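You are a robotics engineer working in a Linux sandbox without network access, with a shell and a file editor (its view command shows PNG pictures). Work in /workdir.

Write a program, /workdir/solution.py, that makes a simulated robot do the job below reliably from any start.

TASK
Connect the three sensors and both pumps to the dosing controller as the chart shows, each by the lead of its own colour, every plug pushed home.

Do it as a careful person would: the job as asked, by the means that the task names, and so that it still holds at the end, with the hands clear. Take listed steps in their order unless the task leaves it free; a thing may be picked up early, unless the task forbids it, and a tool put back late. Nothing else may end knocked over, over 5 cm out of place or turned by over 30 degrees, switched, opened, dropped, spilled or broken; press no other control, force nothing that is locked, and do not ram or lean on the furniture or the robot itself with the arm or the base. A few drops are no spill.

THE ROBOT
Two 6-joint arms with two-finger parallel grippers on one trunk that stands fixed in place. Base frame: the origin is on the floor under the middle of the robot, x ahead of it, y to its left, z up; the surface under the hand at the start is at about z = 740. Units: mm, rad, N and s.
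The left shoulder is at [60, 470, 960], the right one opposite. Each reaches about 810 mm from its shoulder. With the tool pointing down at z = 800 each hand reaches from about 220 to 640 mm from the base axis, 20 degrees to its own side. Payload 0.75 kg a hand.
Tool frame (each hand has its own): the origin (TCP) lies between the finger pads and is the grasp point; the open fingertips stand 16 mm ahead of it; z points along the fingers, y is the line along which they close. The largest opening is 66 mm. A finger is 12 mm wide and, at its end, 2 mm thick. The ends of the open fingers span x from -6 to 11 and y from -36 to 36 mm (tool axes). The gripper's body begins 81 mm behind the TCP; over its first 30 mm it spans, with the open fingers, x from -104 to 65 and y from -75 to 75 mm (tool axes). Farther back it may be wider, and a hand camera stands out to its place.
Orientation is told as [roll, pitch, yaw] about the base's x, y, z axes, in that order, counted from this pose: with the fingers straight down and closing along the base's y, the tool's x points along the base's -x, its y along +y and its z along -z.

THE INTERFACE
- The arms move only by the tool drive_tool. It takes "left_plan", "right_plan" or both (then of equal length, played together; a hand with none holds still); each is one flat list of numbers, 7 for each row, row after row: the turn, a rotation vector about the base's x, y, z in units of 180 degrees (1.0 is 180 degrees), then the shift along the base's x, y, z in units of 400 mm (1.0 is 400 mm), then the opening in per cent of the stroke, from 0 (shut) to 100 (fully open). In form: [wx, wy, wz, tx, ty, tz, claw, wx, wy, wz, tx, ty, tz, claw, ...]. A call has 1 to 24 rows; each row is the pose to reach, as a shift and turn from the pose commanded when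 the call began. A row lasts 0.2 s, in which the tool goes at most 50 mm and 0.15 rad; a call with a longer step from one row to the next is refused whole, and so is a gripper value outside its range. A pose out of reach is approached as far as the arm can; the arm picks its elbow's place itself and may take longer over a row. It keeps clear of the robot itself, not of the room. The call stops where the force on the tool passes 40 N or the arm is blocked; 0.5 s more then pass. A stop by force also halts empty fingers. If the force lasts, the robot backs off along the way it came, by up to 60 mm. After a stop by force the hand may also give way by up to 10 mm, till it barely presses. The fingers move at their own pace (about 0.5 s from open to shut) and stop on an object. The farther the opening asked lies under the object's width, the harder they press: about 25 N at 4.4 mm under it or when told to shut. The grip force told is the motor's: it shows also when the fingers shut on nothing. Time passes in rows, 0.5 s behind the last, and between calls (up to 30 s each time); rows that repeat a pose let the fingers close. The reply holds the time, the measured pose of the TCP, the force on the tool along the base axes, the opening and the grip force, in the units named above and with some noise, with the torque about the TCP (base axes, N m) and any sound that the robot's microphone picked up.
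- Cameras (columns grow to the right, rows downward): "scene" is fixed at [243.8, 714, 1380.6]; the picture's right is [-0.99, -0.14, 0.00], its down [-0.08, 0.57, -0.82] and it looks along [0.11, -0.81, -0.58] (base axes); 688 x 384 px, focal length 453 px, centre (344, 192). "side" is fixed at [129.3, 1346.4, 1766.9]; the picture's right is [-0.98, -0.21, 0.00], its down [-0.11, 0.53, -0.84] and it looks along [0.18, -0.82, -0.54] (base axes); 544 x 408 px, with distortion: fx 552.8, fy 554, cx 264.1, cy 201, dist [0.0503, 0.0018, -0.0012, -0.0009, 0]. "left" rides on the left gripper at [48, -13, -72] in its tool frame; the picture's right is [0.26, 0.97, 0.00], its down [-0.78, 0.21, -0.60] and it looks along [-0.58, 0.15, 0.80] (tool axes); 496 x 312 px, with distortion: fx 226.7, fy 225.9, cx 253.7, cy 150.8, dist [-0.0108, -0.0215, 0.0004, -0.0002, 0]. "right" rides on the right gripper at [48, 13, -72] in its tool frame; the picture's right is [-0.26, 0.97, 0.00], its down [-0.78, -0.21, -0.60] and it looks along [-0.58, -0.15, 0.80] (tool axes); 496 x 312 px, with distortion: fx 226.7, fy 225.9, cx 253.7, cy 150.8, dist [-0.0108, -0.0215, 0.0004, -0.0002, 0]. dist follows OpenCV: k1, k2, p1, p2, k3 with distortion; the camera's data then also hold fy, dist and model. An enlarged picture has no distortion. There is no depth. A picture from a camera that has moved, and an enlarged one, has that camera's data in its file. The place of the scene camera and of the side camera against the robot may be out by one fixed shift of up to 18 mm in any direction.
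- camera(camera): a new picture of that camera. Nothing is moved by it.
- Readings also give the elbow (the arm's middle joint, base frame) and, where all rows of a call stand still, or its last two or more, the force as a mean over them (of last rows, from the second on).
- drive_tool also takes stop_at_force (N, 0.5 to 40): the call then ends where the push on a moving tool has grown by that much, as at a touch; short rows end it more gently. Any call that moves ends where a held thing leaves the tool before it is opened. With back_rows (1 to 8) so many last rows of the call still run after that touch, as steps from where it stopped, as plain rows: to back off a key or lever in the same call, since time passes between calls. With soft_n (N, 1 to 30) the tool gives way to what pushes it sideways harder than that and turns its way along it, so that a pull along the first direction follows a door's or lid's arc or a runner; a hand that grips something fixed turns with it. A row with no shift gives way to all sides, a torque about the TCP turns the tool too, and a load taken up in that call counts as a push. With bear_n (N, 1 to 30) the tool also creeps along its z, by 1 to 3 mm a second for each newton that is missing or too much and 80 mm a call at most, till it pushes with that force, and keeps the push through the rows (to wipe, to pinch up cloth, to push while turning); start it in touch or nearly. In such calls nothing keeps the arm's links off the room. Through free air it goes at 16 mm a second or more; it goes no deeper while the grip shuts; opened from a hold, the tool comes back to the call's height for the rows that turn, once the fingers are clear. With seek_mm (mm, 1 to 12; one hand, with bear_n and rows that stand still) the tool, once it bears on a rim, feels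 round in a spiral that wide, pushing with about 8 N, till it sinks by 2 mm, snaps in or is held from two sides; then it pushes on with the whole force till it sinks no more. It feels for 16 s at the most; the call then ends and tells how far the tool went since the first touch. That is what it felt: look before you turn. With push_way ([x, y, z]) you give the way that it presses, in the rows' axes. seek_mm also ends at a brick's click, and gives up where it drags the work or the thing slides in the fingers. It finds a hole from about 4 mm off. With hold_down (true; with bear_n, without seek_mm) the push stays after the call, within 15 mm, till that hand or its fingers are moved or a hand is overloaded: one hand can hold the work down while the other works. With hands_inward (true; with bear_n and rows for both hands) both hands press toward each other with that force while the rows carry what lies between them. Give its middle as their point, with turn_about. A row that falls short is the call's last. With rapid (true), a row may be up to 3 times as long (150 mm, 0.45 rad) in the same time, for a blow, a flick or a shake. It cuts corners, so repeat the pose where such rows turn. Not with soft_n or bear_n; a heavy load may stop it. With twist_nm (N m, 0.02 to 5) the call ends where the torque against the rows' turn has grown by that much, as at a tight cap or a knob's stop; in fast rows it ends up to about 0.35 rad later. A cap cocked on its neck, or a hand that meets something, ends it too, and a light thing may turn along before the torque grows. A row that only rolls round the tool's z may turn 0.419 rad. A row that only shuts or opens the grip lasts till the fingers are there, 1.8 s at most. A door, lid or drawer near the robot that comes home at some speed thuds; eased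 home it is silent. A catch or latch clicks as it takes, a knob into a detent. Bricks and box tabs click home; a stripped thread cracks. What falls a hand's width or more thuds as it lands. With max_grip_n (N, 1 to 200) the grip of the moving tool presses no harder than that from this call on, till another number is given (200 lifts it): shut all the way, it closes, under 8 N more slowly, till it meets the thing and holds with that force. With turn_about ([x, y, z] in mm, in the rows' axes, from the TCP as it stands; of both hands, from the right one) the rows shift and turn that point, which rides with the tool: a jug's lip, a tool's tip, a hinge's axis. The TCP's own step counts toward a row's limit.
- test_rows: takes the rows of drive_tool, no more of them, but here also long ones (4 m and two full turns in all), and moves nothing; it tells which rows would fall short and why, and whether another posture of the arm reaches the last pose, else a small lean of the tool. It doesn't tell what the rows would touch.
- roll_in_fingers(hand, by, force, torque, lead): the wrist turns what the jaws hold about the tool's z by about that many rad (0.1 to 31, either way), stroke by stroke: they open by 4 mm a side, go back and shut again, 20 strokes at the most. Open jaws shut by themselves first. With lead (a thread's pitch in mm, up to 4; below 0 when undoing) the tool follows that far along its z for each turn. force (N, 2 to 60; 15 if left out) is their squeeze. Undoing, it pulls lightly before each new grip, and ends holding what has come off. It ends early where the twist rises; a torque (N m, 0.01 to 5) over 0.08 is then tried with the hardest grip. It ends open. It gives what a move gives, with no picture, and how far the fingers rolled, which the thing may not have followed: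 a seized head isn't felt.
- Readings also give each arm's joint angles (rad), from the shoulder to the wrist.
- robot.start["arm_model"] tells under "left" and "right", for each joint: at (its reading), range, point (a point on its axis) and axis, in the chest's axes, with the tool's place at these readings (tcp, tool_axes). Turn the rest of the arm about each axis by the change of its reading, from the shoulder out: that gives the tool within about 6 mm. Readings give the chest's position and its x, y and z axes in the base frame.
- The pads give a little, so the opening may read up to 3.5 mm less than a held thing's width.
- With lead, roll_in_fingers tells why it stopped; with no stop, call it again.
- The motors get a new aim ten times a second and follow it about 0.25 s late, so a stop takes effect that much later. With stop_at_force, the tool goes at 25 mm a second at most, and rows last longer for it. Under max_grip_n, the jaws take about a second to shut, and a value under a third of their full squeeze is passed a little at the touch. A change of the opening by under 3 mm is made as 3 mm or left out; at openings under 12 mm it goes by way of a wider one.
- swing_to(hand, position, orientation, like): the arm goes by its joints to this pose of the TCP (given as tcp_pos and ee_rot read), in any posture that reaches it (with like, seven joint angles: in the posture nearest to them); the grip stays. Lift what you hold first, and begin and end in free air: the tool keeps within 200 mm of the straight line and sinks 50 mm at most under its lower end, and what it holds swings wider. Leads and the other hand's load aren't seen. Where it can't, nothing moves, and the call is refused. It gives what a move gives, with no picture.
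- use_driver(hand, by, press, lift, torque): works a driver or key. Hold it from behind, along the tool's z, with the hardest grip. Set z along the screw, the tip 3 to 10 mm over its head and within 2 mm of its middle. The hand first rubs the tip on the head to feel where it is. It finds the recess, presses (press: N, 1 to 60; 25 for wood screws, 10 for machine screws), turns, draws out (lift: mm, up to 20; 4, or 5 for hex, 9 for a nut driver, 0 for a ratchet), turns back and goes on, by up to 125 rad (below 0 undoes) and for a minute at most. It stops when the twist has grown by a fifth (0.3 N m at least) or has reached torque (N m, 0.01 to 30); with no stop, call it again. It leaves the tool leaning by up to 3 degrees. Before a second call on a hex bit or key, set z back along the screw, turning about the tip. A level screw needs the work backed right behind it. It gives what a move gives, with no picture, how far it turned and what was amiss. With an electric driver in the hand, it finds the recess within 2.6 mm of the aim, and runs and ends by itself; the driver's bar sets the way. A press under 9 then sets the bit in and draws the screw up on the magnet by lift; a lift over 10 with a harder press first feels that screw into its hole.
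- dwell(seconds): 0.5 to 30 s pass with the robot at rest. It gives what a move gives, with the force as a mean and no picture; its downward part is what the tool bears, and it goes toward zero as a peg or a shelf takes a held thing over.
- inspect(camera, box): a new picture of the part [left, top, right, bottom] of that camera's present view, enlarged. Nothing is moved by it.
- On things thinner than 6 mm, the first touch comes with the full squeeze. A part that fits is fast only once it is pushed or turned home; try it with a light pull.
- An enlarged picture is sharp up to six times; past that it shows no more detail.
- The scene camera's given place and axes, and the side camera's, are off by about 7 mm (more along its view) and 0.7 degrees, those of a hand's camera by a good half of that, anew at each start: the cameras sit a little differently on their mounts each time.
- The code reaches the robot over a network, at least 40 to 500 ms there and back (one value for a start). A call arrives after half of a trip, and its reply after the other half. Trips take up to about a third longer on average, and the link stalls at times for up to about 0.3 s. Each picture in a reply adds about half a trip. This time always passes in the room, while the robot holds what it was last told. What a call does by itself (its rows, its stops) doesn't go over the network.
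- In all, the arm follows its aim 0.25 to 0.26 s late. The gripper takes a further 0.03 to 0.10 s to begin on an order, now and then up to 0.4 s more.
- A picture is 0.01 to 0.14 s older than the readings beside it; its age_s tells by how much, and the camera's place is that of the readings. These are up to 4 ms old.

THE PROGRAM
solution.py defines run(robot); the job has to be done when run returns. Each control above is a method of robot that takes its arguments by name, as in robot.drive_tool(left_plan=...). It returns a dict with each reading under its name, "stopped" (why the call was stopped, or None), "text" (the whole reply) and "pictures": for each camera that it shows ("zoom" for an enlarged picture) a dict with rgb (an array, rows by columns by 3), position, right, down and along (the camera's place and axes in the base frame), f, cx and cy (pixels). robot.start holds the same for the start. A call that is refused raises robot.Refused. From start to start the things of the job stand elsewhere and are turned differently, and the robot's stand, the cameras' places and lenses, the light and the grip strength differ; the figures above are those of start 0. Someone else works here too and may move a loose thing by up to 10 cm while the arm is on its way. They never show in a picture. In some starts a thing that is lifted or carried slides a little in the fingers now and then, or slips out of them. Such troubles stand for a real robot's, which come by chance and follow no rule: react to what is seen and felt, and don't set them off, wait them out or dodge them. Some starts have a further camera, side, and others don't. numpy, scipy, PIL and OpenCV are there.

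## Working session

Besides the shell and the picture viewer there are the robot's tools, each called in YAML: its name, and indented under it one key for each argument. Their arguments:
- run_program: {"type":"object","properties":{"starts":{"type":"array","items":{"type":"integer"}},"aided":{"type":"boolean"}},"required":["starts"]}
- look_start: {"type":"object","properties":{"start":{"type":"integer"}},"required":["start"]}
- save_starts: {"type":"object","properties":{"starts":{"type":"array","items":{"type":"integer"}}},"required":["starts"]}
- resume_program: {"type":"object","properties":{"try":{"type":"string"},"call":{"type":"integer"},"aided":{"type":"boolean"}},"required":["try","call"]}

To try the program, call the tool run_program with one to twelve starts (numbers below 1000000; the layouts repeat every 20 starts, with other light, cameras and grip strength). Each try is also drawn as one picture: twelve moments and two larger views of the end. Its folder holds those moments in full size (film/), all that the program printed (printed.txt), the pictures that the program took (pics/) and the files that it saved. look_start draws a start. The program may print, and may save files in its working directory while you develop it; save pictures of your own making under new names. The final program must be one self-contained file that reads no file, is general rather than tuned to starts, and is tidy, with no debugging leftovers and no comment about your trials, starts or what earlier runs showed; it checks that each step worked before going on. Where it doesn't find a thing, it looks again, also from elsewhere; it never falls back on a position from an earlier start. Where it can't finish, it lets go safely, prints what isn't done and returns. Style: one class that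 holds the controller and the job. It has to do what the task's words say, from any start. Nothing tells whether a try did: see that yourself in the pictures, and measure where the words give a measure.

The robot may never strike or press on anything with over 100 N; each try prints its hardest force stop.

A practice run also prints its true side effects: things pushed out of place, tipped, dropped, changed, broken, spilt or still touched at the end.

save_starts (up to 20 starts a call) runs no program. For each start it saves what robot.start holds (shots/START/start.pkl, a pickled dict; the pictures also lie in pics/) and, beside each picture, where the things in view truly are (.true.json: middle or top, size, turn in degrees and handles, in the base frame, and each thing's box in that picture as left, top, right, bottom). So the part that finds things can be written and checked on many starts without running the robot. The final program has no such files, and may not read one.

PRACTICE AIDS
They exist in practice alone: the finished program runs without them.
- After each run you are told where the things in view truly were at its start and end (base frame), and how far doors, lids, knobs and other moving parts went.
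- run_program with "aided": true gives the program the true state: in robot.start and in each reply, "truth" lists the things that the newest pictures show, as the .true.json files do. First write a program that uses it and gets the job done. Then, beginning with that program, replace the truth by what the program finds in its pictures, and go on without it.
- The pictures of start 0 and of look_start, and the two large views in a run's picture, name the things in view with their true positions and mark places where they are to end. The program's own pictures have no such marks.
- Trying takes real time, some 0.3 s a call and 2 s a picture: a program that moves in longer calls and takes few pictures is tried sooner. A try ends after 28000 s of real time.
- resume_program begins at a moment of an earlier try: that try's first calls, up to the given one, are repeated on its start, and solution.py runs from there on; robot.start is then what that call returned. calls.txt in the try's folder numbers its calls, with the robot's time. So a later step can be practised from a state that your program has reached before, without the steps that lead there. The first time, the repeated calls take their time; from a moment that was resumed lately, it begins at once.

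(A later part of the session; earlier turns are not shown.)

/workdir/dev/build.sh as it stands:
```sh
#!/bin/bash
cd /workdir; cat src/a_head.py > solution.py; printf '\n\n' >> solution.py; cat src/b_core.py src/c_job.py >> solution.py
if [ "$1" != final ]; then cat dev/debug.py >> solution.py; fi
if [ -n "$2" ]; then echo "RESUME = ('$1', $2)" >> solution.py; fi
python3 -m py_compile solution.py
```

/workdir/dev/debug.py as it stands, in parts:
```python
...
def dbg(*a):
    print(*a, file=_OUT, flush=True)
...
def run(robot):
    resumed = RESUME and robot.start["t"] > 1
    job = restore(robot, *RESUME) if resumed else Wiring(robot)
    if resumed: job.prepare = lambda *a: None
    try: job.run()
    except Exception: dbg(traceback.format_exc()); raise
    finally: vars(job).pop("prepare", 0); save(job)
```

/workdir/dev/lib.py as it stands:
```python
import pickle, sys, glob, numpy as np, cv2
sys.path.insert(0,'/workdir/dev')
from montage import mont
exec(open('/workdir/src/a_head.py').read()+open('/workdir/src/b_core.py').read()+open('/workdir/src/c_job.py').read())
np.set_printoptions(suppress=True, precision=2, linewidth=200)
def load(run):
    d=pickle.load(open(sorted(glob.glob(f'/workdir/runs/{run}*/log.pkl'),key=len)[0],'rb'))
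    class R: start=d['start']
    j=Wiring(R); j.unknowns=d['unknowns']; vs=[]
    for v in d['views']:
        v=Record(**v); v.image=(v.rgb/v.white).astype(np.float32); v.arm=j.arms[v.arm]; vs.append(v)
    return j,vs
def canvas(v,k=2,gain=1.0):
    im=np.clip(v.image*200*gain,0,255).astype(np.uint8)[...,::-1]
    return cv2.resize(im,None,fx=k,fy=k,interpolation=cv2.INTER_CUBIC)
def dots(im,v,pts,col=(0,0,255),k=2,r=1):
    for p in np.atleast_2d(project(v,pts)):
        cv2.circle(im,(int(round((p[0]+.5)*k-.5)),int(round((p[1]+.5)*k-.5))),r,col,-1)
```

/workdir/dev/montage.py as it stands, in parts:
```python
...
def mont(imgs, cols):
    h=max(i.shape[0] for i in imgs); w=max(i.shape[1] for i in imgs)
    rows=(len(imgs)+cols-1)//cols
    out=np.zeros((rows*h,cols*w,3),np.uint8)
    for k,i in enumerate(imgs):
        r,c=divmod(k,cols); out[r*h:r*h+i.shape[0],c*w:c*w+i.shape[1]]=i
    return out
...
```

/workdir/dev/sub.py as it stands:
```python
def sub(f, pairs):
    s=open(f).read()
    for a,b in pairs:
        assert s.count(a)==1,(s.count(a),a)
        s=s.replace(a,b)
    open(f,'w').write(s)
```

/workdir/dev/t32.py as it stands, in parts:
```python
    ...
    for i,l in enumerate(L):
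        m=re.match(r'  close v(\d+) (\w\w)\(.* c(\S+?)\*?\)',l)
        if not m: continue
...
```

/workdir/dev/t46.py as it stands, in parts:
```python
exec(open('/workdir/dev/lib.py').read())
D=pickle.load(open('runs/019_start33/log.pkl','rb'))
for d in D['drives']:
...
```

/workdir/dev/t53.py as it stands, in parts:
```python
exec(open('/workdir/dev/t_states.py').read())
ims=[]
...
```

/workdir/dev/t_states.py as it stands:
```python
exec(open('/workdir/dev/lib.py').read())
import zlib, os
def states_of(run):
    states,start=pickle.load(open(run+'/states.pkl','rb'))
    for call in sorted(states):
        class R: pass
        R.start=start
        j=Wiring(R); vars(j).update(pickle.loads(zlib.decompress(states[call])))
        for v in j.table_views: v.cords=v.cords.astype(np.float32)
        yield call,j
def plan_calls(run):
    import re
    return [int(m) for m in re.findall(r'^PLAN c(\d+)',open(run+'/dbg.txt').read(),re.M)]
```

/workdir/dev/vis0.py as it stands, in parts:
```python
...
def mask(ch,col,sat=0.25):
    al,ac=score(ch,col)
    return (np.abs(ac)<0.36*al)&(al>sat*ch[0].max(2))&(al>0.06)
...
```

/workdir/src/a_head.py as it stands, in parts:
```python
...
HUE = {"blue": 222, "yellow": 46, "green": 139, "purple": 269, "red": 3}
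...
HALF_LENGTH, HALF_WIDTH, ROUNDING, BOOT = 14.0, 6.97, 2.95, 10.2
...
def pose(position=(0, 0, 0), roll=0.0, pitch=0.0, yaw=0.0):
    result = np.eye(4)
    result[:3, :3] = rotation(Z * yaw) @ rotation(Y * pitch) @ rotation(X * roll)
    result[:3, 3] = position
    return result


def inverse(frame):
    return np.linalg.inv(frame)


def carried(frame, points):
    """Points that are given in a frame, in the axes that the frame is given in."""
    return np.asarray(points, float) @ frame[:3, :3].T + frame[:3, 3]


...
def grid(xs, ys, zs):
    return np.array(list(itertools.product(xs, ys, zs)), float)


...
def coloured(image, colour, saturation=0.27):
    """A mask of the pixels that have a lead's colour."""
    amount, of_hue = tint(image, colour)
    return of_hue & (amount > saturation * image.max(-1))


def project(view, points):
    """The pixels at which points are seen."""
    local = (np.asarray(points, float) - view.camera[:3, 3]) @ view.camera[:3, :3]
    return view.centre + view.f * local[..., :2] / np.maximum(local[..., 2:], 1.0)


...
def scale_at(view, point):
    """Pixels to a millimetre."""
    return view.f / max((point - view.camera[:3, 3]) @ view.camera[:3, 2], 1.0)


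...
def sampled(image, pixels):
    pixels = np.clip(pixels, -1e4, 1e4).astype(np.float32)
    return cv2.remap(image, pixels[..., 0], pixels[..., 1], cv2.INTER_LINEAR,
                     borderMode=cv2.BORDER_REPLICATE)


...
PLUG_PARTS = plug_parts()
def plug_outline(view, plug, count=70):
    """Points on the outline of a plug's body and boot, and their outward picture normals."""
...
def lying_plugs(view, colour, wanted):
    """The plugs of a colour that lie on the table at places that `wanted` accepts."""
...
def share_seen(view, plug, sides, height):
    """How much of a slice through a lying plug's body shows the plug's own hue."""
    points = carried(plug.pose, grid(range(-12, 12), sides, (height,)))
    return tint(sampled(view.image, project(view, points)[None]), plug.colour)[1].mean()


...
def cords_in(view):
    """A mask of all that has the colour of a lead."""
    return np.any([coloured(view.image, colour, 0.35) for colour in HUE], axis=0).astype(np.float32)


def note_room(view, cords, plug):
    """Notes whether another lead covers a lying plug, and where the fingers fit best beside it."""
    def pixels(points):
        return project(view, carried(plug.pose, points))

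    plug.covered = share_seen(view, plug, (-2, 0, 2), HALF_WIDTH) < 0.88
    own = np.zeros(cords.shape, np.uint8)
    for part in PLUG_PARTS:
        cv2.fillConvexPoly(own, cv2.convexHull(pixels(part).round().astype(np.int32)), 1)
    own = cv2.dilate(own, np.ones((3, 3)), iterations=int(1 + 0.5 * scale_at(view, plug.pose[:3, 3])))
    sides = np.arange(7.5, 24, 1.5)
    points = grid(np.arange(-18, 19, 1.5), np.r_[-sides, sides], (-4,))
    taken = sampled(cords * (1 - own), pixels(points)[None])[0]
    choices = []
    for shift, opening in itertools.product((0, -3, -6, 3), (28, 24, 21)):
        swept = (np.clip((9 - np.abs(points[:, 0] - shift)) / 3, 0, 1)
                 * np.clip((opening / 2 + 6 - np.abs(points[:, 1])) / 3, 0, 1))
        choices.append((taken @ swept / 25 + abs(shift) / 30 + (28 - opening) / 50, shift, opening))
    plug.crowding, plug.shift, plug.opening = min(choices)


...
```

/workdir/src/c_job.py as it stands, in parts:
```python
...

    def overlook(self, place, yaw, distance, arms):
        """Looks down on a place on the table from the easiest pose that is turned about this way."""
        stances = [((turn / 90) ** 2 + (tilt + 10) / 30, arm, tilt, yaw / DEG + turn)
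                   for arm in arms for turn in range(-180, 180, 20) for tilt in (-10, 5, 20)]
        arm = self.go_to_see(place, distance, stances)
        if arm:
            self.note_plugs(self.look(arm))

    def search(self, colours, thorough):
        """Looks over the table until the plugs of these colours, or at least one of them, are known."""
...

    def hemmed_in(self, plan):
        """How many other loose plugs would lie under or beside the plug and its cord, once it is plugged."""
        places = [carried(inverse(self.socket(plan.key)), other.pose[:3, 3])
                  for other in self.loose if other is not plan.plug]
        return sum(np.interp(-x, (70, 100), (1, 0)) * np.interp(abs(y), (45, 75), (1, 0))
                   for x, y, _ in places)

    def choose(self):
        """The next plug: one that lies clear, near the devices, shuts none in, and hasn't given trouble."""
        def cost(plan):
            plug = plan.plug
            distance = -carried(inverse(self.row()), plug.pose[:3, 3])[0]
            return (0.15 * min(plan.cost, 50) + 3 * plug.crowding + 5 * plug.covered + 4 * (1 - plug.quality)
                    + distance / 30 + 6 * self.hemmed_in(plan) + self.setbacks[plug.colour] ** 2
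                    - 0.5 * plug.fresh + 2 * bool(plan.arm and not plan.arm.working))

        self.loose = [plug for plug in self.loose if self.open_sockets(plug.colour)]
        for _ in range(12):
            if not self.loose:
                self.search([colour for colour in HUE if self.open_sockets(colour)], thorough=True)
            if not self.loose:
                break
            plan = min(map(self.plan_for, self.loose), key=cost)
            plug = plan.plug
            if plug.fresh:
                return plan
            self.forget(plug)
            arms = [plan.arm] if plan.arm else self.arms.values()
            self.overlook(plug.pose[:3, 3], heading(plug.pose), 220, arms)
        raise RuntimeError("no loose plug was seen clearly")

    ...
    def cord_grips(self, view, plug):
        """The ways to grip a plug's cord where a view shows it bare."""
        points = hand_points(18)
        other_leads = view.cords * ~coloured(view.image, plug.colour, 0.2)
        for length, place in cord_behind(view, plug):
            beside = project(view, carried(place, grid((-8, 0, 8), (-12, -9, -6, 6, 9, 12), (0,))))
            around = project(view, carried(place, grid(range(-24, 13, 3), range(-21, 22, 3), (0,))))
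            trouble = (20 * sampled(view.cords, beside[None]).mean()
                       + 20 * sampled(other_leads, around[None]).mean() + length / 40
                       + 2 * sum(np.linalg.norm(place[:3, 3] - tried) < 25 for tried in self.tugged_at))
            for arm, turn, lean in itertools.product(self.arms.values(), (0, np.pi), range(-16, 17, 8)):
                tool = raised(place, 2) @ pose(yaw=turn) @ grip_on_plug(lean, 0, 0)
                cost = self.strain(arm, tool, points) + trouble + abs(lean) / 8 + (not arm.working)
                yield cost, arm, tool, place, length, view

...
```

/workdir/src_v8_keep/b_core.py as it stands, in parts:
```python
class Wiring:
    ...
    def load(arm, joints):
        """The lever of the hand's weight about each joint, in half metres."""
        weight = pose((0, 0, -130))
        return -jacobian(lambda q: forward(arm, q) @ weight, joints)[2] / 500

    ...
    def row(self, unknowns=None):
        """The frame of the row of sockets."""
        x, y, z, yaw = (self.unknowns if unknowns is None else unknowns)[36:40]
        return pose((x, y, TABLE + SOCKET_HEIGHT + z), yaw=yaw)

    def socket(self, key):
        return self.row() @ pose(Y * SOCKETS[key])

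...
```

View /workdir/dev/m.png

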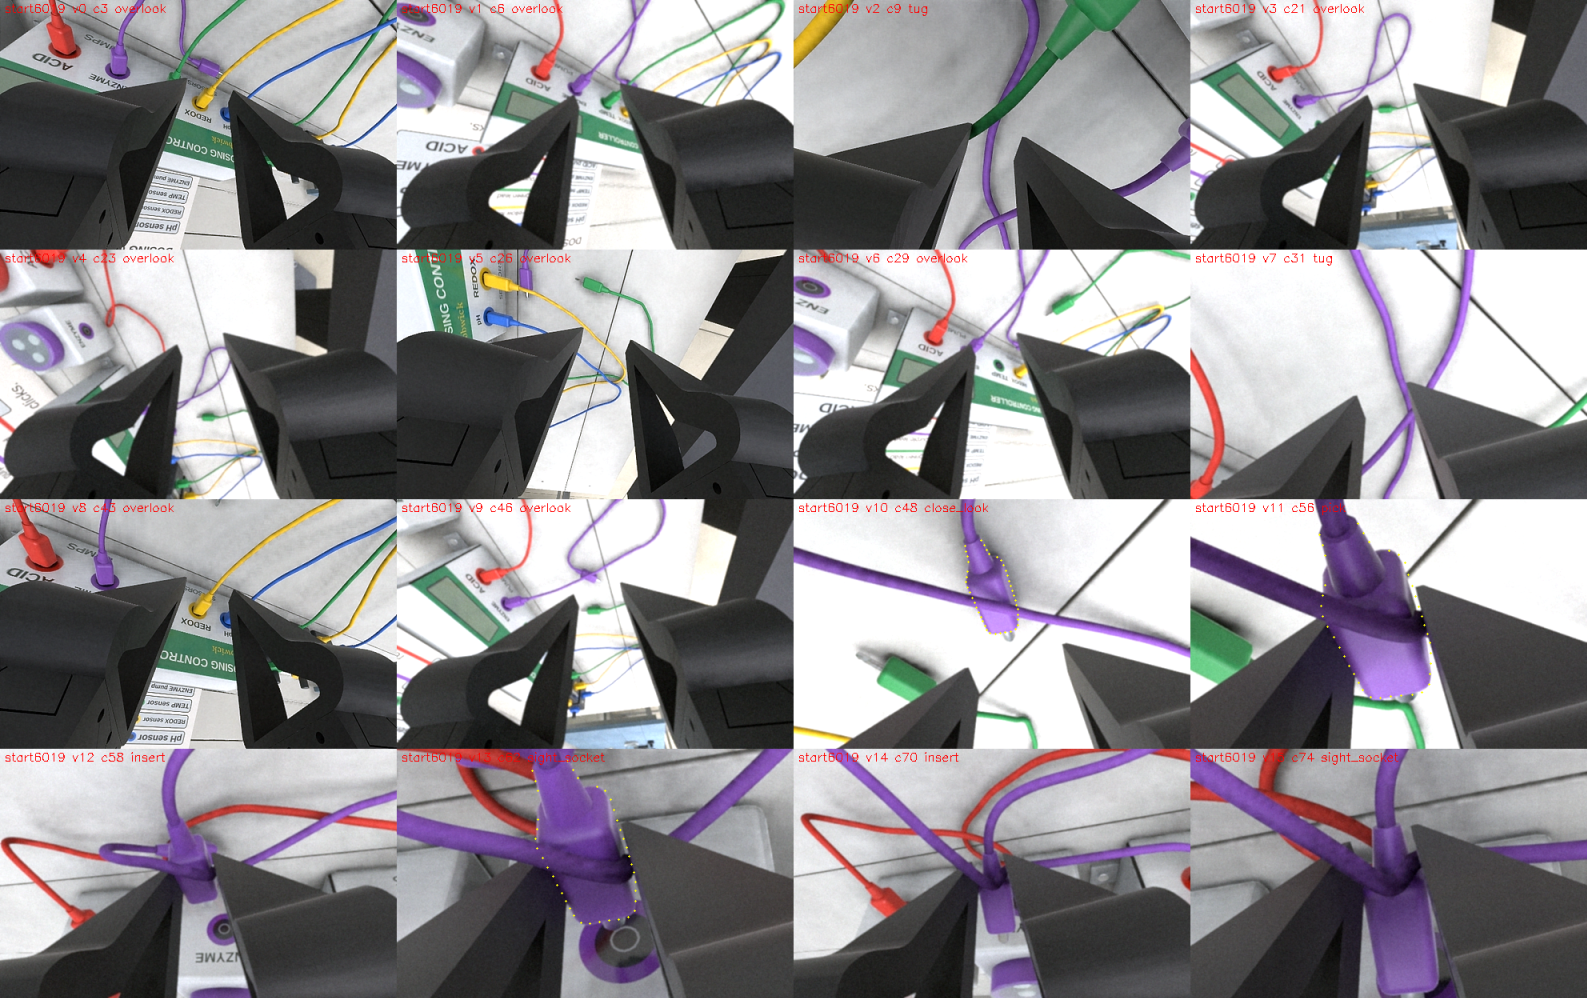

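```bash
cd /workdir && cat > dev/t54.py <<'E'
exec(open('/workdir/dev/t_states.py').read())
from multiprocessing import Pool
import re
def one(run):
    try: j,vs=load(run.split('/')[1])
    except Exception as e: return []
    txt=open(run+'/dbg.txt').read(); out=[]
    col={c[:2]:c for c in HUE}
    for m in re.finditer(r'close v(\d+) (\w\w)\(',txt):
        v=vs[int(m[1])]; colour=col[m[2]]; mask=coloured(v.image,colour,0.35).astype(np.float32)
        own=np.zeros(mask.shape,np.uint8)
        for part in PLUG_PARTS: cv2.fillConvexPoly(own,cv2.convexHull(project(v,carried(v.plug,part)).round().astype(np.int32)),1)
        own=cv2.dilate(own,np.ones((3,3)),iterations=int(1+0.5*scale_at(v,v.plug[:3,3])))
        sh=[sampled(mask*(1-own),project(v,carried(v.plug,grid(range(-12,13),side*np.arange(10,19),(2,))))[None]).mean() for side in (1,-1)]
        nxt=txt[m.end():].split('PLAN')[0]
        tr=[w for w in ('pop','XX','CAUGHT','TUG','PUSH False','LAY','AGAIN') if w in nxt]
        w=re.search(r'jaws 0 -> ([\d.]+)',nxt)
        im=None
        if min(sh)>0.03:
            im=canvas(v,1); dots(im,v,plug_outline(v,v.plug)[0],(0,255,255),1,1); cv2.putText(im,f'{run[5:]} v{v.n} {min(sh):.2f} {tr}',(3,14),0,0.5,(0,0,255))
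        out.append((min(sh),max(sh),run,v.n,tr,w and w[1],im))
    return out
runs=[r for r in sorted(glob.glob('runs/0[3-5]*_start*')) if os.path.exists(r+'/log.pkl') and r[5:8]>='032']
with Pool(4) as p: res=sum(p.map(one,runs),[])
print(len(runs),len(res)); res.sort(key=lambda r:-r[0])
for r in res[:20]: print(round(r[0],2),round(r[1],2),*r[2:6])
cv2.imwrite('dev/m.png',mont([cv2.resize(r[6],(400,252),interpolation=cv2.INTER_AREA) for r in res[:16] if r[6] is not None],4))
E
time python3 dev/t54.py; grep -c "pop" runs/0[3-5]*/dbg.txt | grep -v ":0"
```

```text
98 965
0.17 0.22 runs/055_start6019 10 ['pop', 'XX', 'PUSH False', 'LAY'] 14.4
0.01 0.02 runs/045_start179 101 ['XX', 'TUG'] None
0.01 0.02 runs/050_start179 1 ['TUG'] None
0.0 0.12 runs/045_start178 66 [] 12.7
0.0 0.02 runs/046_start179 1 ['XX', 'TUG'] None
0.0 0.0 runs/032_start41 14 ['XX', 'AGAIN'] 15.4
0.0 0.01 runs/032_start41 25 [] 12.9
0.0 0.0 runs/032_start41 32 ['XX'] 12.9
0.0 0.0 runs/032_start41 39 [] 12.9
0.0 0.0 runs/032_start41 48 [] 12.9
0.0 0.01 runs/032_start41 55 [] 12.9
0.0 0.0 runs/032_start41 62 [] 12.9
0.0 0.0 runs/032_start41 69 ['AGAIN'] 12.9
0.0 0.0 runs/032_start41 79 [] 12.9
0.0 0.0 runs/032_start41 86 [] 12.9
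0.0 0.67 runs/032_start41 101 ['XX'] 7.0
0.0 0.0 runs/032_start41 105 ['XX'] None
0.0 0.0 runs/032_start41 107 ['XX'] 14.0
0.0 0.0 runs/032_start41 112 [] 12.9
0.0 0.0 runs/032_start41 118 ['XX'] None
runs/032_start41/dbg.txt:1
runs/032_start57/dbg.txt:1
runs/034_start57/dbg.txt:1
runs/054_start6017/dbg.txt:1
runs/054_start6039/dbg.txt:1
runs/055_start6019/dbg.txt:2
real	0m23.133s
user	0m32.949s
sys	0m8.573s
```

View /workdir/dev/m.png

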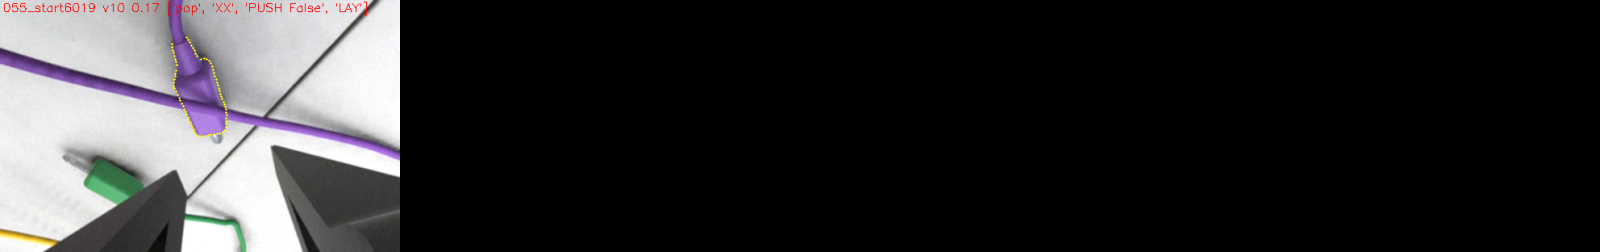

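```bash
cd /workdir && python3 - <<'E'
exec(open('dev/sub.py').read())
sub('src/a_head.py',[
('''    """Notes whether another lead covers a lying plug, and where the fingers fit best beside it."""''',
 '''    """Notes whether a cord lies across a plug, and where the fingers fit best beside it."""'''),
('''    plug.covered = share_seen(view, plug, (-2, 0, 2), HALF_WIDTH) < 0.88
''',''),
('''    sides = np.arange(7.5, 24, 1.5)
''','''    own_cord = cords * coloured(view.image, plug.colour) * (1 - own)
    flanks = np.array([pixels(grid(range(-12, 13), side * np.arange(10, 19), (2,))) for side in (1, -1)])
    plug.covered = (share_seen(view, plug, (-2, 0, 2), HALF_WIDTH) < 0.88
                    or sampled(own_cord, flanks).mean(1).min() > 0.08)
    sides = np.arange(7.5, 24, 1.5)
''')])
s=open('src/c_job.py').read()
a=s.index('    def hemmed_in(self, plan):'); b=s.index('    def choose(self):')
s=s[:a]+'''    def overhang(self, key, place):
        """From 0 to 1: how much a plug in this socket, with its cord, stands over a place on the table."""
        x, y, _ = carried(inverse(self.socket(key)), place[:3, 3])
        return np.interp(-x, (70, 100), (1, 0)) * np.interp(abs(y), (45, 75), (1, 0))

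'''+s[b:]
open('src/c_job.py','w').write(s)
sub('src/c_job.py',[
('''            return (0.15 * min(plan.cost, 50)''','''            shut_in = sum(self.overhang(plan.key, other.pose) for other in self.loose if other is not plug)
            return (0.15 * min(plan.cost, 50)'''),
('''                    + distance / 30 + 6 * self.hemmed_in(plan) + self.setbacks[plug.colour] ** 2
                    - 0.5 * plug.fresh + 2 * bool(plan.arm and not plan.arm.working))
''','''                    + distance / 30 + 6 * shut_in + self.setbacks[plug.colour] ** 2 - 0.5 * plug.fresh
                    + 2 * bool(plan.arm and not plan.arm.working))
'''),
('''                       + 2 * sum(np.linalg.norm(place[:3, 3] - tried) < 25 for tried in self.tugged_at))
''','''                       + 6 * sum(self.overhang(key, place) for key in self.plugged)
                       + 2 * sum(np.linalg.norm(place[:3, 3] - tried) < 25 for tried in self.tugged_at))
''')])
E
awk 'length>112' src/*.py
cat > dev/t55.py <<'E'
exec(open('/workdir/dev/t_states.py').read())
from multiprocessing import Pool
def one(run):
    j,vs=load(run.split('/')[1]); out=[]; n=0
    for v in vs:
        if v.kind!='overlook' or v.n%2: continue
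        cords=cords_in(v)
        for colour in HUE:
            for p in lying_plugs(v,colour,lambda pl: carried(inverse(j.row()),pl)[0]<-45 and np.linalg.norm(pl-v.camera[:3,3])<400):
                note_room(v,cords,p); n+=1
                if p.covered and share_seen(v,p,(-2,0,2),HALF_WIDTH)>=0.88:
                    u=project(v,p.pose[:3,3]); im=cv2.getRectSubPix(canvas(v,1),(70,70),(float(u[0]),float(u[1]))); im=cv2.resize(im,(210,210),interpolation=cv2.INTER_CUBIC)
                    cv2.putText(im,f'{run[5:8]} {run[14:]} v{v.n} {colour[:2]} q{p.quality:.2f}',(3,14),0,0.4,(0,0,255)); out.append(im)
    return n,out
runs=[r for r in sorted(glob.glob('runs/05[45]*_start*')+glob.glob('runs/045_start*'))]
with Pool(4) as p: res=p.map(one,runs)
ims=sum((r[1] for r in res),[]); print(sum(r[0] for r in res),len(ims))
if ims: cv2.imwrite('dev/m.png',mont(ims[:28],7))
E
time python3 dev/t55.py
```

```text
498 0
real	0m46.262s
user	1m17.901s
sys	0m3.229s
```

View /workdir/dev/m.png

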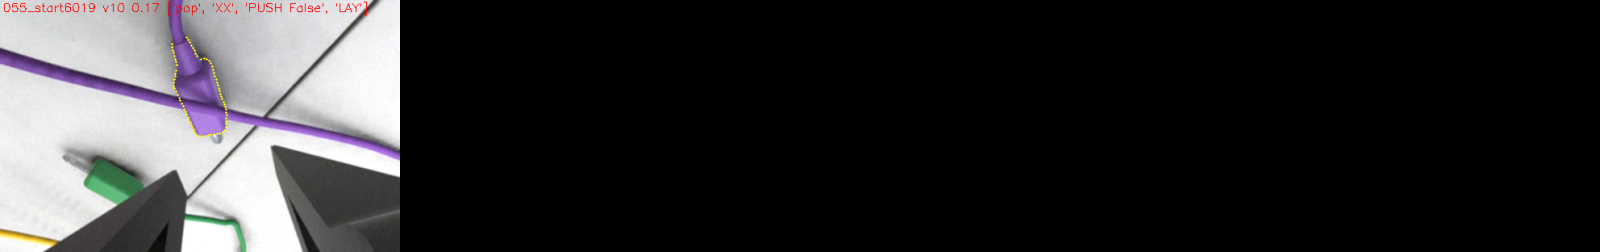

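```bash
cd /workdir && dev/build.sh dev
```

```text
(no output)
```

run_program:
  starts: [6099,6119,6139,6159,6179,6001,6015,6009,6018,6033,6026,6037]

```text
start 6099: the program ran to its end; ended at 637 s after 454 calls; force stops 0; side effects: none; picture: runs/056_start6099/film.png
truly, at the start (base frame, mm): blue lead middle [303.0, 308.0, 743.0]; blue plug middle [282.0, 170.0, 747.0], turned -117.0 degrees; blue plug middle [322.0, 170.0, 747.0], turned -88.0 degrees; yellow lead middle [405.0, 217.0, 743.0]; yellow plug middle [355.0, 96.0, 747.0], turned -82.0 degrees; yellow plug middle [389.0, 76.0, 747.0], turned 74.0 degrees; green lead middle [458.0, 312.0, 743.0]; green plug middle [438.0, 174.0, 747.0], turned -102.0 degrees; green plug middle [478.0, 174.0, 747.0], turned -83.0 degrees; purple lead middle [416.0, -8.0, 743.0]; purple plug middle [459.0, 96.0, 747.0], turned 25.0 degrees; purple plug middle [499.0, 98.0, 747.0], turned 17.0 degrees; red lead middle [497.0, -107.0, 743.0]; red plug middle [460.0, 25.0, 747.0], turned 168.0 degrees; red plug middle [500.0, 31.0, 747.0], turned -134.0 degrees
truly, at the end (base frame, mm): blue lead middle [394.0, 264.0, 762.0]; blue plug middle [518.0, 150.0, 785.0], turned -25.0 degrees; blue plug middle [518.0, 375.0, 785.0], turned -91.0 degrees; yellow lead middle [401.0, 209.0, 766.0]; yellow plug middle [518.0, 105.0, 785.0], turned -78.0 degrees; yellow plug middle [518.0, 312.0, 785.0], turned -42.0 degrees; green lead middle [390.0, 157.0, 759.0]; green plug middle [518.0, 60.0, 785.0], turned 92.0 degrees; green plug middle [518.0, 249.0, 785.0], turned 112.0 degrees; purple lead middle [413.0, -70.0, 766.0]; purple plug middle [516.0, -160.0, 785.0], turned -10.0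 degrees; purple plug middle [516.0, 0.0, 785.0], turned 88.0 degrees; red lead middle [476.0, -173.0, 763.0]; red plug middle [516.0, -50.0, 785.0], turned 90.0 degrees; red plug middle [516.0, -255.0, 785.0], turned -104.0 degrees
all ten plugs are home

start 6119: the program ran to its end; ended at 967 s after 536 calls; force stops 4, the hardest at 40 N; side effects: none; picture: runs/056_start6119/film.png
truly, at the start (base frame, mm): blue lead middle [303.0, 308.0, 743.0]; blue plug middle [282.0, 170.0, 747.0], turned -117.0 degrees; blue plug middle [322.0, 170.0, 747.0], turned -88.0 degrees; yellow lead middle [405.0, 217.0, 743.0]; yellow plug middle [355.0, 96.0, 747.0], turned -82.0 degrees; yellow plug middle [389.0, 76.0, 747.0], turned 74.0 degrees; green lead middle [458.0, 312.0, 743.0]; green plug middle [438.0, 174.0, 747.0], turned -102.0 degrees; green plug middle [478.0, 174.0, 747.0], turned -83.0 degrees; purple lead middle [416.0, -8.0, 743.0]; purple plug middle [459.0, 96.0, 747.0], turned 25.0 degrees; purple plug middle [499.0, 98.0, 747.0], turned 17.0 degrees; red lead middle [497.0, -107.0, 743.0]; red plug middle [460.0, 25.0, 747.0], turned 168.0 degrees; red plug middle [500.0, 31.0, 747.0], turned -134.0 degrees
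truly, at the end (base frame, mm): blue lead middle [395.0, 263.0, 761.0]; blue plug middle [518.0, 150.0, 785.0], turned -89.0 degrees; blue plug middle [518.0, 374.0, 785.0], turned -87.0 degrees; yellow lead middle [410.0, 224.0, 762.0]; yellow plug middle [518.0, 105.0, 785.0], turned -133.0 degrees; yellow plug middle [518.0, 312.0, 785.0], turned 94.0 degrees; green lead middle [483.0, 244.0, 785.0]; green plug middle [518.0, 61.0, 785.0], turned 88.0 degrees; green plug middle [518.0, 250.0, 785.0], turned -130.0 degrees; purple lead middle [410.0, -83.0, 776.0]; purple plug middle [516.0, 0.0, 785.0], turned 90.0 degrees; purple plug middle [515.0, -159.0, 786.0], turned -156.0 degrees; red lead middle [432.0, -184.0, 767.0]; red plug middle [516.0, -50.0, 785.0], turned -88.0 degrees; red plug middle [516.0, -255.0, 786.0], turned -100.0 degrees
connect: the plug has turned too far in the fingers
all ten plugs are home

start 6139: the program ran to its end; ended at 725 s after 512 calls; force stops 4, the hardest at 52 N; side effects: none; picture: runs/056_start6139/film.png
truly, at the start (base frame, mm): blue lead middle [303.0, 308.0, 743.0]; blue plug middle [282.0, 170.0, 747.0], turned -117.0 degrees; blue plug middle [322.0, 170.0, 747.0], turned -88.0 degrees; yellow lead middle [405.0, 217.0, 743.0]; yellow plug middle [355.0, 96.0, 747.0], turned -82.0 degrees; yellow plug middle [389.0, 76.0, 747.0], turned 74.0 degrees; green lead middle [458.0, 312.0, 743.0]; green plug middle [438.0, 174.0, 747.0], turned -102.0 degrees; green plug middle [478.0, 174.0, 747.0], turned -83.0 degrees; purple lead middle [416.0, -8.0, 743.0]; purple plug middle [459.0, 96.0, 747.0], turned 25.0 degrees; purple plug middle [499.0, 98.0, 747.0], turned 17.0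 degrees; red lead middle [497.0, -107.0, 743.0]; red plug middle [460.0, 25.0, 747.0], turned 168.0 degrees; red plug middle [500.0, 31.0, 747.0], turned -134.0 degrees
truly, at the end (base frame, mm): blue lead middle [394.0, 262.0, 762.0]; blue plug middle [518.0, 150.0, 785.0], turned -97.0 degrees; blue plug middle [518.0, 375.0, 785.0], turned 116.0 degrees; yellow lead middle [399.0, 202.0, 762.0]; yellow plug middle [518.0, 105.0, 785.0], turned -65.0 degrees; yellow plug middle [518.0, 312.0, 785.0], turned 94.0 degrees; green lead middle [454.0, 131.0, 761.0]; green plug middle [518.0, 60.0, 785.0], turned 87.0 degrees; green plug middle [518.0, 249.0, 785.0], turned -147.0 degrees; purple lead middle [421.0, -89.0, 761.0]; purple plug middle [516.0, 0.0, 785.0], turned -86.0 degrees; purple plug middle [516.0, -160.0, 785.0], turned -160.0 degrees; red lead middle [470.0, -171.0, 763.0]; red plug middle [516.0, -50.0, 785.0], turned 89.0 degrees; red plug middle [516.0, -255.0, 785.0], turned -84.0 degrees
connect: stopped in row 9 (right hand): the force on the tool passed its limit at 40 N (the readings are from after the stop); the commanded pose is now the measured one
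put back: stopped in row 7 (right hand): the force on the tool passed its limit at 40 N (the readings are from after the stop); the commanded pose is now the measured one
next plug: stopped in row 3 (right hand): the force on the tool passed its limit at 52 N (the readings are from after the stop); the commanded pose is now the measured one
all ten plugs are home

start 6159: the program ran to its end; ended at 642 s after 388 calls; force stops 0; side effects: none; picture: runs/056_start6159/film.png
truly, at the start (base frame, mm): blue lead middle [304.0, 308.0, 743.0]; blue plug middle [282.0, 170.0, 747.0], turned -117.0 degrees; blue plug middle [322.0, 169.0, 747.0], turned -88.0 degrees; yellow lead middle [405.0, 217.0, 743.0]; yellow plug middle [355.0, 96.0, 747.0], turned -82.0 degrees; yellow plug middle [389.0, 76.0, 747.0], turned 74.0 degrees; green lead middle [458.0, 312.0, 743.0]; green plug middle [438.0, 173.0, 747.0], turned -102.0 degrees; green plug middle [478.0, 174.0, 747.0], turned -83.0 degrees; purple lead middle [416.0, -8.0, 743.0]; purple plug middle [459.0, 96.0, 747.0], turned 25.0 degrees; purple plug middle [499.0, 98.0, 747.0], turned 17.0 degrees; red lead middle [497.0, -107.0, 743.0]; red plug middle [460.0, 25.0, 747.0], turned 168.0 degrees; red plug middle [500.0, 30.0, 747.0], turned -134.0 degrees
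truly, at the end (base frame, mm): blue lead middle [394.0, 264.0, 762.0]; blue plug middle [518.0, 150.0, 785.0], turned -48.0 degrees; blue plug middle [518.0, 375.0, 785.0], turned -21.0 degrees; yellow lead middle [401.0, 209.0, 766.0]; yellow plug middle [518.0, 105.0, 785.0], turned -49.0 degrees; yellow plug middle [518.0, 312.0, 785.0], turned -65.0 degrees; green lead middle [390.0, 158.0, 760.0]; green plug middle [518.0, 60.0, 785.0], turned 89.0 degrees; green plug middle [518.0, 249.0, 785.0], turned -91.0 degrees; purple lead middle [412.0, -86.0, 778.0]; purple plug middle [515.0, 0.0, 785.0], turned 95.0 degrees; purple plug middle [516.0, -160.0, 786.0], turned -178.0 degrees; red lead middle [469.0, -169.0, 765.0]; red plug middle [515.0, -50.0, 786.0], turned 106.0 degrees; red plug middle [516.0, -255.0, 785.0], turned -157.0 degrees
all ten plugs are home

start 6179: the program ran to its end; ended at 646 s after 463 calls; force stops 1, the hardest at 40 N; side effects: none; picture: runs/056_start6179/film.png
truly, at the start (base frame, mm): blue lead middle [304.0, 308.0, 743.0]; blue plug middle [282.0, 170.0, 747.0], turned -117.0 degrees; blue plug middle [322.0, 169.0, 747.0], turned -88.0 degrees; yellow lead middle [405.0, 217.0, 743.0]; yellow plug middle [355.0, 96.0, 747.0], turned -82.0 degrees; yellow plug middle [389.0, 76.0, 747.0], turned 74.0 degrees; green lead middle [458.0, 312.0, 743.0]; green plug middle [438.0, 173.0, 747.0], turned -102.0 degrees; green plug middle [478.0, 174.0, 747.0], turned -83.0 degrees; purple lead middle [416.0, -8.0, 743.0]; purple plug middle [459.0, 96.0, 747.0], turned 25.0 degrees; purple plug middle [499.0, 98.0, 747.0], turned 17.0 degrees; red lead middle [497.0, -107.0, 743.0]; red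 plug middle [460.0, 25.0, 747.0], turned 168.0 degrees; red plug middle [500.0, 30.0, 747.0], turned -134.0 degrees
truly, at the end (base frame, mm): blue lead middle [396.0, 270.0, 763.0]; blue plug middle [518.0, 150.0, 785.0], turned -100.0 degrees; blue plug middle [518.0, 375.0, 785.0], turned -100.0 degrees; yellow lead middle [401.0, 195.0, 763.0]; yellow plug middle [518.0, 105.0, 785.0], turned -85.0 degrees; yellow plug middle [518.0, 312.0, 785.0], turned -80.0 degrees; green lead middle [395.0, 174.0, 761.0]; green plug middle [518.0, 60.0, 785.0], turned 91.0 degrees; green plug middle [518.0, 249.0, 785.0], turned -132.0 degrees; purple lead middle [451.0, -85.0, 764.0]; purple plug middle [516.0, 0.0, 785.0], turned 91.0 degrees; purple plug middle [516.0, -160.0, 785.0], turned -90.0 degrees; red lead middle [478.0, -175.0, 761.0]; red plug middle [515.0, -50.0, 786.0], turned 102.0 degrees; red plug middle [515.0, -255.0, 786.0], turned -162.0 degrees
all ten plugs are home

start 6001: the program ran to its end; ended at 716 s after 400 calls; force stops 4, the hardest at 40 N; side effects: none; picture: runs/056_start6001/film.png
truly, at the start (base frame, mm): blue lead middle [354.0, 343.0, 743.0]; blue plug middle [305.0, 212.0, 747.0], turned -129.0 degrees; blue plug middle [344.0, 204.0, 747.0], turned -100.0 degrees; yellow lead middle [459.0, 349.0, 743.0]; yellow plug middle [392.0, 227.0, 747.0], turned -96.0 degrees; yellow plug middle [429.0, 213.0, 747.0], turned -82.0 degrees; green lead middle [561.0, 267.0, 779.0]; green plug middle [499.0, 163.0, 747.0], turned 172.0 degrees; green plug middle [532.0, 140.0, 747.0], turned 122.0 degrees; purple lead middle [350.0, -136.0, 744.0]; purple plug middle [368.0, -1.0, 747.0], turned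 17.0 degrees; purple plug middle [407.0, -10.0, 747.0], turned -120.0 degrees; red lead middle [396.0, -31.0, 743.0]; red plug middle [420.0, 105.0, 747.0], turned 69.0 degrees; red plug middle [457.0, 90.0, 747.0], turned -105.0 degrees
truly, at the end (base frame, mm): blue lead middle [443.0, 313.0, 766.0]; blue plug middle [568.0, 200.0, 785.0], turned -63.0 degrees; blue plug middle [568.0, 425.0, 785.0], turned -100.0 degrees; yellow lead middle [447.0, 254.0, 762.0]; yellow plug middle [568.0, 155.0, 785.0], turned 91.0 degrees; yellow plug middle [568.0, 362.0, 785.0], turned -85.0 degrees; green lead middle [445.0, 232.0, 763.0]; green plug middle [568.0, 110.0, 785.0], turned -90.0 degrees; green plug middle [568.0, 299.0, 785.0], turned 105.0 degrees; purple lead middle [441.0, -56.0, 763.0]; purple plug middle [565.0, 51.0, 785.0], turned -91.0 degrees; purple plug middle [565.0, -110.0, 785.0], turned 97.0 degrees; red lead middle [472.0, -111.0, 768.0]; red plug middle [565.0, -1.0, 785.0], turned -87.0 degrees; red plug middle [565.0, -205.0, 786.0], turned 172.0 degrees
all ten plugs are home

start 6015: the program ran to its end; ended at 577 s after 412 calls; force stops 0; side effects: none; picture: runs/056_start6015/film.png
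truly, at the start (base frame, mm): blue lead middle [342.0, 59.0, 746.0]; blue plug middle [252.0, -43.0, 747.0], turned -131.0 degrees; blue plug middle [284.0, -66.0, 747.0], turned 62.0 degrees; yellow lead middle [298.0, 180.0, 743.0]; yellow plug middle [301.0, 41.0, 747.0], turned -166.0 degrees; yellow plug middle [341.0, 48.0, 747.0], turned -51.0 degrees; green lead middle [498.0, 176.0, 743.0]; green plug middle [447.0, 57.0, 747.0], turned -108.0 degrees; green plug middle [480.0, 35.0, 747.0], turned 88.0 degrees; purple lead middle [354.0, -258.0, 743.0]; purple plug middle [330.0, -123.0, 747.0], turned -31.0 degrees; purple plug middle [370.0, -122.0, 747.0], turned -22.0 degrees; red lead middle [415.0, -168.0, 743.0]; red plug middle [384.0, -32.0, 747.0], turned 94.0 degrees; red plug middle [424.0, -35.0, 747.0], turned 71.0 degrees
truly, at the end (base frame, mm): blue lead middle [410.0, 202.0, 757.0]; blue plug middle [518.0, 100.0, 785.0], turned -90.0 degrees; blue plug middle [518.0, 325.0, 785.0], turned -46.0 degrees; yellow lead middle [391.0, 153.0, 762.0]; yellow plug middle [518.0, 55.0, 785.0], turned 85.0 degrees; yellow plug middle [518.0, 262.0, 785.0], turned -57.0 degrees; green lead middle [398.0, 108.0, 764.0]; green plug middle [518.0, 10.0, 785.0], turned 90.0 degrees; green plug middle [518.0, 199.0, 785.0], turned -91.0 degrees; purple lead middle [387.0, -133.0, 763.0]; purple plug middle [516.0, -50.0, 785.0], turned 92.0 degrees; purple plug middle [516.0, -210.0, 785.0], turned 175.0 degrees; red lead middle [455.0, -231.0, 767.0]; red plug middle [516.0, -100.0, 786.0], turned -149.0 degrees; red plug middle [516.0, -305.0, 785.0], turned -81.0 degrees
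all ten plugs are home

start 6009: the program ran to its end; ended at 547 s after 386 calls; force stops 1, the hardest at 40 N; side effects: none; picture: runs/056_start6009/film.png
truly, at the start (base frame, mm): blue lead middle [338.0, 195.0, 747.0]; blue plug middle [254.0, 85.0, 747.0], turned 55.0 degrees; blue plug middle [289.0, 66.0, 747.0], turned -107.0 degrees; yellow lead middle [323.0, 278.0, 743.0]; yellow plug middle [346.0, 141.0, 747.0], turned -167.0 degrees; yellow plug middle [383.0, 152.0, 747.0], turned -49.0 degrees; green lead middle [387.0, 148.0, 743.0]; green plug middle [434.0, 15.0, 747.0], turned -161.0 degrees; green plug middle [468.0, 36.0, 747.0], turned -122.0 degrees; purple lead middle [278.0, -158.0, 743.0]; purple plug middle [325.0, -29.0, 747.0], turned -60.0 degrees; purple plug middle [360.0, -48.0, 747.0], turned -52.0 degrees; red lead middle [403.0, -252.0, 743.0]; red plug middle [446.0, -122.0, 747.0], turned -120.0 degrees; red plug middle [482.0, -140.0, 747.0], turned -127.0 degrees
truly, at the end (base frame, mm): blue lead middle [392.0, 214.0, 766.0]; blue plug middle [518.0, 100.0, 785.0], turned 88.0 degrees; blue plug middle [518.0, 325.0, 785.0], turned -91.0 degrees; yellow lead middle [393.0, 158.0, 760.0]; yellow plug middle [518.0, 55.0, 785.0], turned 90.0 degrees; yellow plug middle [518.0, 262.0, 785.0], turned -164.0 degrees; green lead middle [397.0, 132.0, 759.0]; green plug middle [518.0, 10.0, 785.0], turned 90.0 degrees; green plug middle [518.0, 199.0, 785.0], turned -88.0 degrees; purple lead middle [387.0, -131.0, 762.0]; purple plug middle [516.0, -50.0, 785.0], turned 87.0 degrees; purple plug middle [516.0, -210.0, 785.0], turned -159.0 degrees; red lead middle [392.0, -204.0, 761.0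]; red plug middle [516.0, -100.0, 785.0], turned -131.0 degrees; red plug middle [516.0, -305.0, 785.0], turned 36.0 degrees
all ten plugs are home

start 6018: the program ran to its end; ended at 675 s after 444 calls; force stops 2, the hardest at 40 N; side effects: none; picture: runs/056_start6018/film.png
truly, at the start (base frame, mm): blue lead middle [372.0, 263.0, 744.0]; blue plug middle [294.0, 147.0, 747.0], turned -151.0 degrees; blue plug middle [330.0, 130.0, 747.0], turned -112.0 degrees; yellow lead middle [312.0, 146.0, 745.0]; yellow plug middle [303.0, 7.0, 747.0], turned 103.0 degrees; yellow plug middle [343.0, 12.0, 747.0], turned 86.0 degrees; green lead middle [407.0, 140.0, 743.0]; green plug middle [413.0, 0.0, 747.0], turned -5.0 degrees; green plug middle [452.0, 9.0, 747.0], turned -91.0 degrees; purple lead middle [279.0, -309.0, 743.0]; purple plug middle [317.0, -177.0, 747.0], turned -57.0 degrees; purple plug middle [353.0, -194.0, 747.0], turned -48.0 degrees; red lead middle [508.0, -331.0, 743.0]; red plug middle [467.0, -212.0, 747.0], turned 160.0 degrees; red plug middle [502.0, -191.0, 747.0], turned 97.0 degrees
truly, at the end (base frame, mm): blue lead middle [401.0, 163.0, 765.0]; blue plug middle [518.0, 50.0, 785.0], turned 88.0 degrees; blue plug middle [518.0, 275.0, 785.0], turned -89.0 degrees; yellow lead middle [394.0, 126.0, 759.0]; yellow plug middle [517.0, 6.0, 785.0], turned 89.0 degrees; yellow plug middle [518.0, 212.0, 785.0], turned -111.0 degrees; green lead middle [390.0, 63.0, 760.0]; green plug middle [518.0, -39.0, 785.0], turned 90.0 degrees; green plug middle [518.0, 149.0, 785.0], turned -123.0 degrees; purple lead middle [387.0, -181.0, 762.0]; purple plug middle [516.0, -100.0, 785.0], turned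 88.0 degrees; purple plug middle [516.0, -260.0, 785.0], turned -149.0 degrees; red lead middle [419.0, -256.0, 760.0]; red plug middle [516.0, -355.0, 785.0], turned -85.0 degrees; red plug middle [516.0, -150.0, 785.0], turned -91.0 degrees
connect: something is in the way of the fingers
all ten plugs are home

start 6033: the program ran to its end; ended at 611 s after 450 calls; force stops 1, the hardest at 40 N; side effects: none; picture: runs/056_start6033/film.png
truly, at the start (base frame, mm): blue lead middle [217.0, 21.0, 744.0]; blue plug middle [185.0, -118.0, 747.0], turned 48.0 degrees; blue plug middle [225.0, -114.0, 747.0], turned -49.0 degrees; yellow lead middle [249.0, 47.0, 743.0]; yellow plug middle [302.0, -79.0, 747.0], turned -56.0 degrees; yellow plug middle [338.0, -63.0, 747.0], turned 90.0 degrees; green lead middle [442.0, 146.0, 743.0]; green plug middle [390.0, 23.0, 747.0], turned -128.0 degrees; green plug middle [426.0, 5.0, 747.0], turned 83.0 degrees; purple lead middle [355.0, -374.0, 744.0]; purple plug middle [292.0, -253.0, 747.0], turned -69.0 degrees; purple plug middle [328.0, -238.0, 747.0], turned 154.0 degrees; red lead middle [363.0, -259.0, 744.0]; red plug middle [398.0, -125.0, 747.0], turned -4.0 degrees; red plug middle [435.0, -142.0, 747.0], turned -108.0 degrees
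truly, at the end (base frame, mm): blue lead middle [381.0, 87.0, 759.0]; blue plug middle [468.0, 0.0, 785.0], turned -87.0 degrees; blue plug middle [468.0, 225.0, 785.0], turned 93.0 degrees; yellow lead middle [404.0, 98.0, 772.0]; yellow plug middle [468.0, -45.0, 785.0], turned -91.0 degrees; yellow plug middle [468.0, 162.0, 785.0], turned 82.0 degrees; green lead middle [344.0, 22.0, 761.0]; green plug middle [468.0, -90.0, 785.0], turned 90.0 degrees; green plug middle [468.0, 99.0, 785.0], turned 81.0 degrees; purple lead middle [338.0, -235.0, 760.0]; purple plug middle [466.0, -150.0, 785.0], turned -152.0 degrees; purple plug middle [466.0, -310.0, 785.0], turned -93.0 degrees; red lead middle [345.0, -314.0, 759.0]; red plug middle [466.0, -200.0, 785.0], turned -91.0 degrees; red plug middle [466.0, -405.0, 785.0], turned -96.0 degrees
all ten plugs are home

start 6026: the program ran to its end; ended at 742 s after 474 calls; force stops 0; side effects: none; picture: runs/056_start6026/film.png
truly, at the start (base frame, mm): blue lead middle [441.0, 344.0, 743.0]; blue plug middle [412.0, 207.0, 747.0], turned -120.0 degrees; blue plug middle [452.0, 205.0, 747.0], turned -82.0 degrees; yellow lead middle [289.0, 238.0, 743.0]; yellow plug middle [318.0, 101.0, 747.0], turned -55.0 degrees; yellow plug middle [356.0, 115.0, 747.0], turned -40.0 degrees; green lead middle [469.0, 188.0, 743.0]; green plug middle [450.0, 56.0, 747.0], turned -117.0 degrees; green plug middle [489.0, 47.0, 747.0], turned 23.0 degrees; purple lead middle [268.0, -187.0, 743.0]; purple plug middle [335.0, -69.0, 747.0], turned -123.0 degrees; purple plug middle [367.0, -91.0, 747.0], turned 52.0 degrees; red lead middle [313.0, -99.0, 744.0]; red plug middle [362.0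, 25.0, 747.0], turned -86.0 degrees; red plug middle [401.0, 11.0, 747.0], turned 61.0 degrees
truly, at the end (base frame, mm): blue lead middle [404.0, 269.0, 758.0]; blue plug middle [518.0, 150.0, 785.0], turned 134.0 degrees; blue plug middle [518.0, 375.0, 785.0], turned -86.0 degrees; yellow lead middle [391.0, 212.0, 762.0]; yellow plug middle [518.0, 105.0, 785.0], turned 94.0 degrees; yellow plug middle [518.0, 312.0, 785.0], turned 93.0 degrees; green lead middle [428.0, 213.0, 764.0]; green plug middle [518.0, 60.0, 785.0], turned 90.0 degrees; green plug middle [518.0, 249.0, 785.0], turned -88.0 degrees; purple lead middle [389.0, -78.0, 762.0]; purple plug middle [516.0, 0.0, 785.0], turned 89.0 degrees; purple plug middle [516.0, -160.0, 786.0], turned 163.0 degrees; red lead middle [391.0, -158.0, 762.0]; red plug middle [516.0, -50.0, 785.0], turned 90.0 degrees; red plug middle [516.0, -255.0, 785.0], turned 21.0 degrees
all ten plugs are home

start 6037: the program ran to its end; ended at 767 s after 564 calls; force stops 5, the hardest at 40 N; side effects: none; picture: runs/056_start6037/film.png
truly, at the start (base frame, mm): blue lead middle [236.0, 158.0, 743.0]; blue plug middle [204.0, 23.0, 747.0], turned -122.0 degrees; blue plug middle [244.0, 19.0, 747.0], turned -93.0 degrees; yellow lead middle [401.0, 144.0, 744.0]; yellow plug middle [295.0, 49.0, 747.0], turned 99.0 degrees; yellow plug middle [329.0, 29.0, 747.0], turned -166.0 degrees; green lead middle [423.0, 183.0, 744.0]; green plug middle [400.0, 44.0, 747.0], turned -87.0 degrees; green plug middle [442.0, 45.0, 747.0], turned 123.0 degrees; purple lead middle [359.0, -301.0, 743.0]; purple plug middle [296.0, -179.0, 747.0], turned -14.0 degrees; purple plug middle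 [334.0, -166.0, 747.0], turned -5.0 degrees; red lead middle [460.0, -173.0, 780.0]; red plug middle [393.0, -74.0, 747.0], turned 17.0 degrees; red plug middle [426.0, -52.0, 747.0], turned 63.0 degrees
truly, at the end (base frame, mm): blue lead middle [344.0, 213.0, 762.0]; blue plug middle [468.0, 100.0, 785.0], turned -66.0 degrees; blue plug middle [468.0, 325.0, 785.0], turned -89.0 degrees; yellow lead middle [416.0, 169.0, 758.0]; yellow plug middle [468.0, 55.0, 785.0], turned 91.0 degrees; yellow plug middle [468.0, 262.0, 785.0], turned -26.0 degrees; green lead middle [442.0, 140.0, 761.0]; green plug middle [468.0, 10.0, 785.0], turned 91.0 degrees; green plug middle [468.0, 199.0, 785.0], turned -43.0 degrees; purple lead middle [337.0, -133.0, 761.0]; purple plug middle [466.0, -50.0, 785.0], turned 91.0 degrees; purple plug middle [466.0, -210.0, 785.0], turned -79.0 degrees; red lead middle [444.0, -247.0, 774.0]; red plug middle [465.0, -100.0, 785.0], turned -90.0 degrees; red plug middle [466.0, -305.0, 785.0], turned -165.0 degrees
check: stopped in row 13 (right hand): the force on the tool passed its limit at 40 N (the readings are from after the stop); the commanded pose is now the measured one
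all ten plugs are home
```

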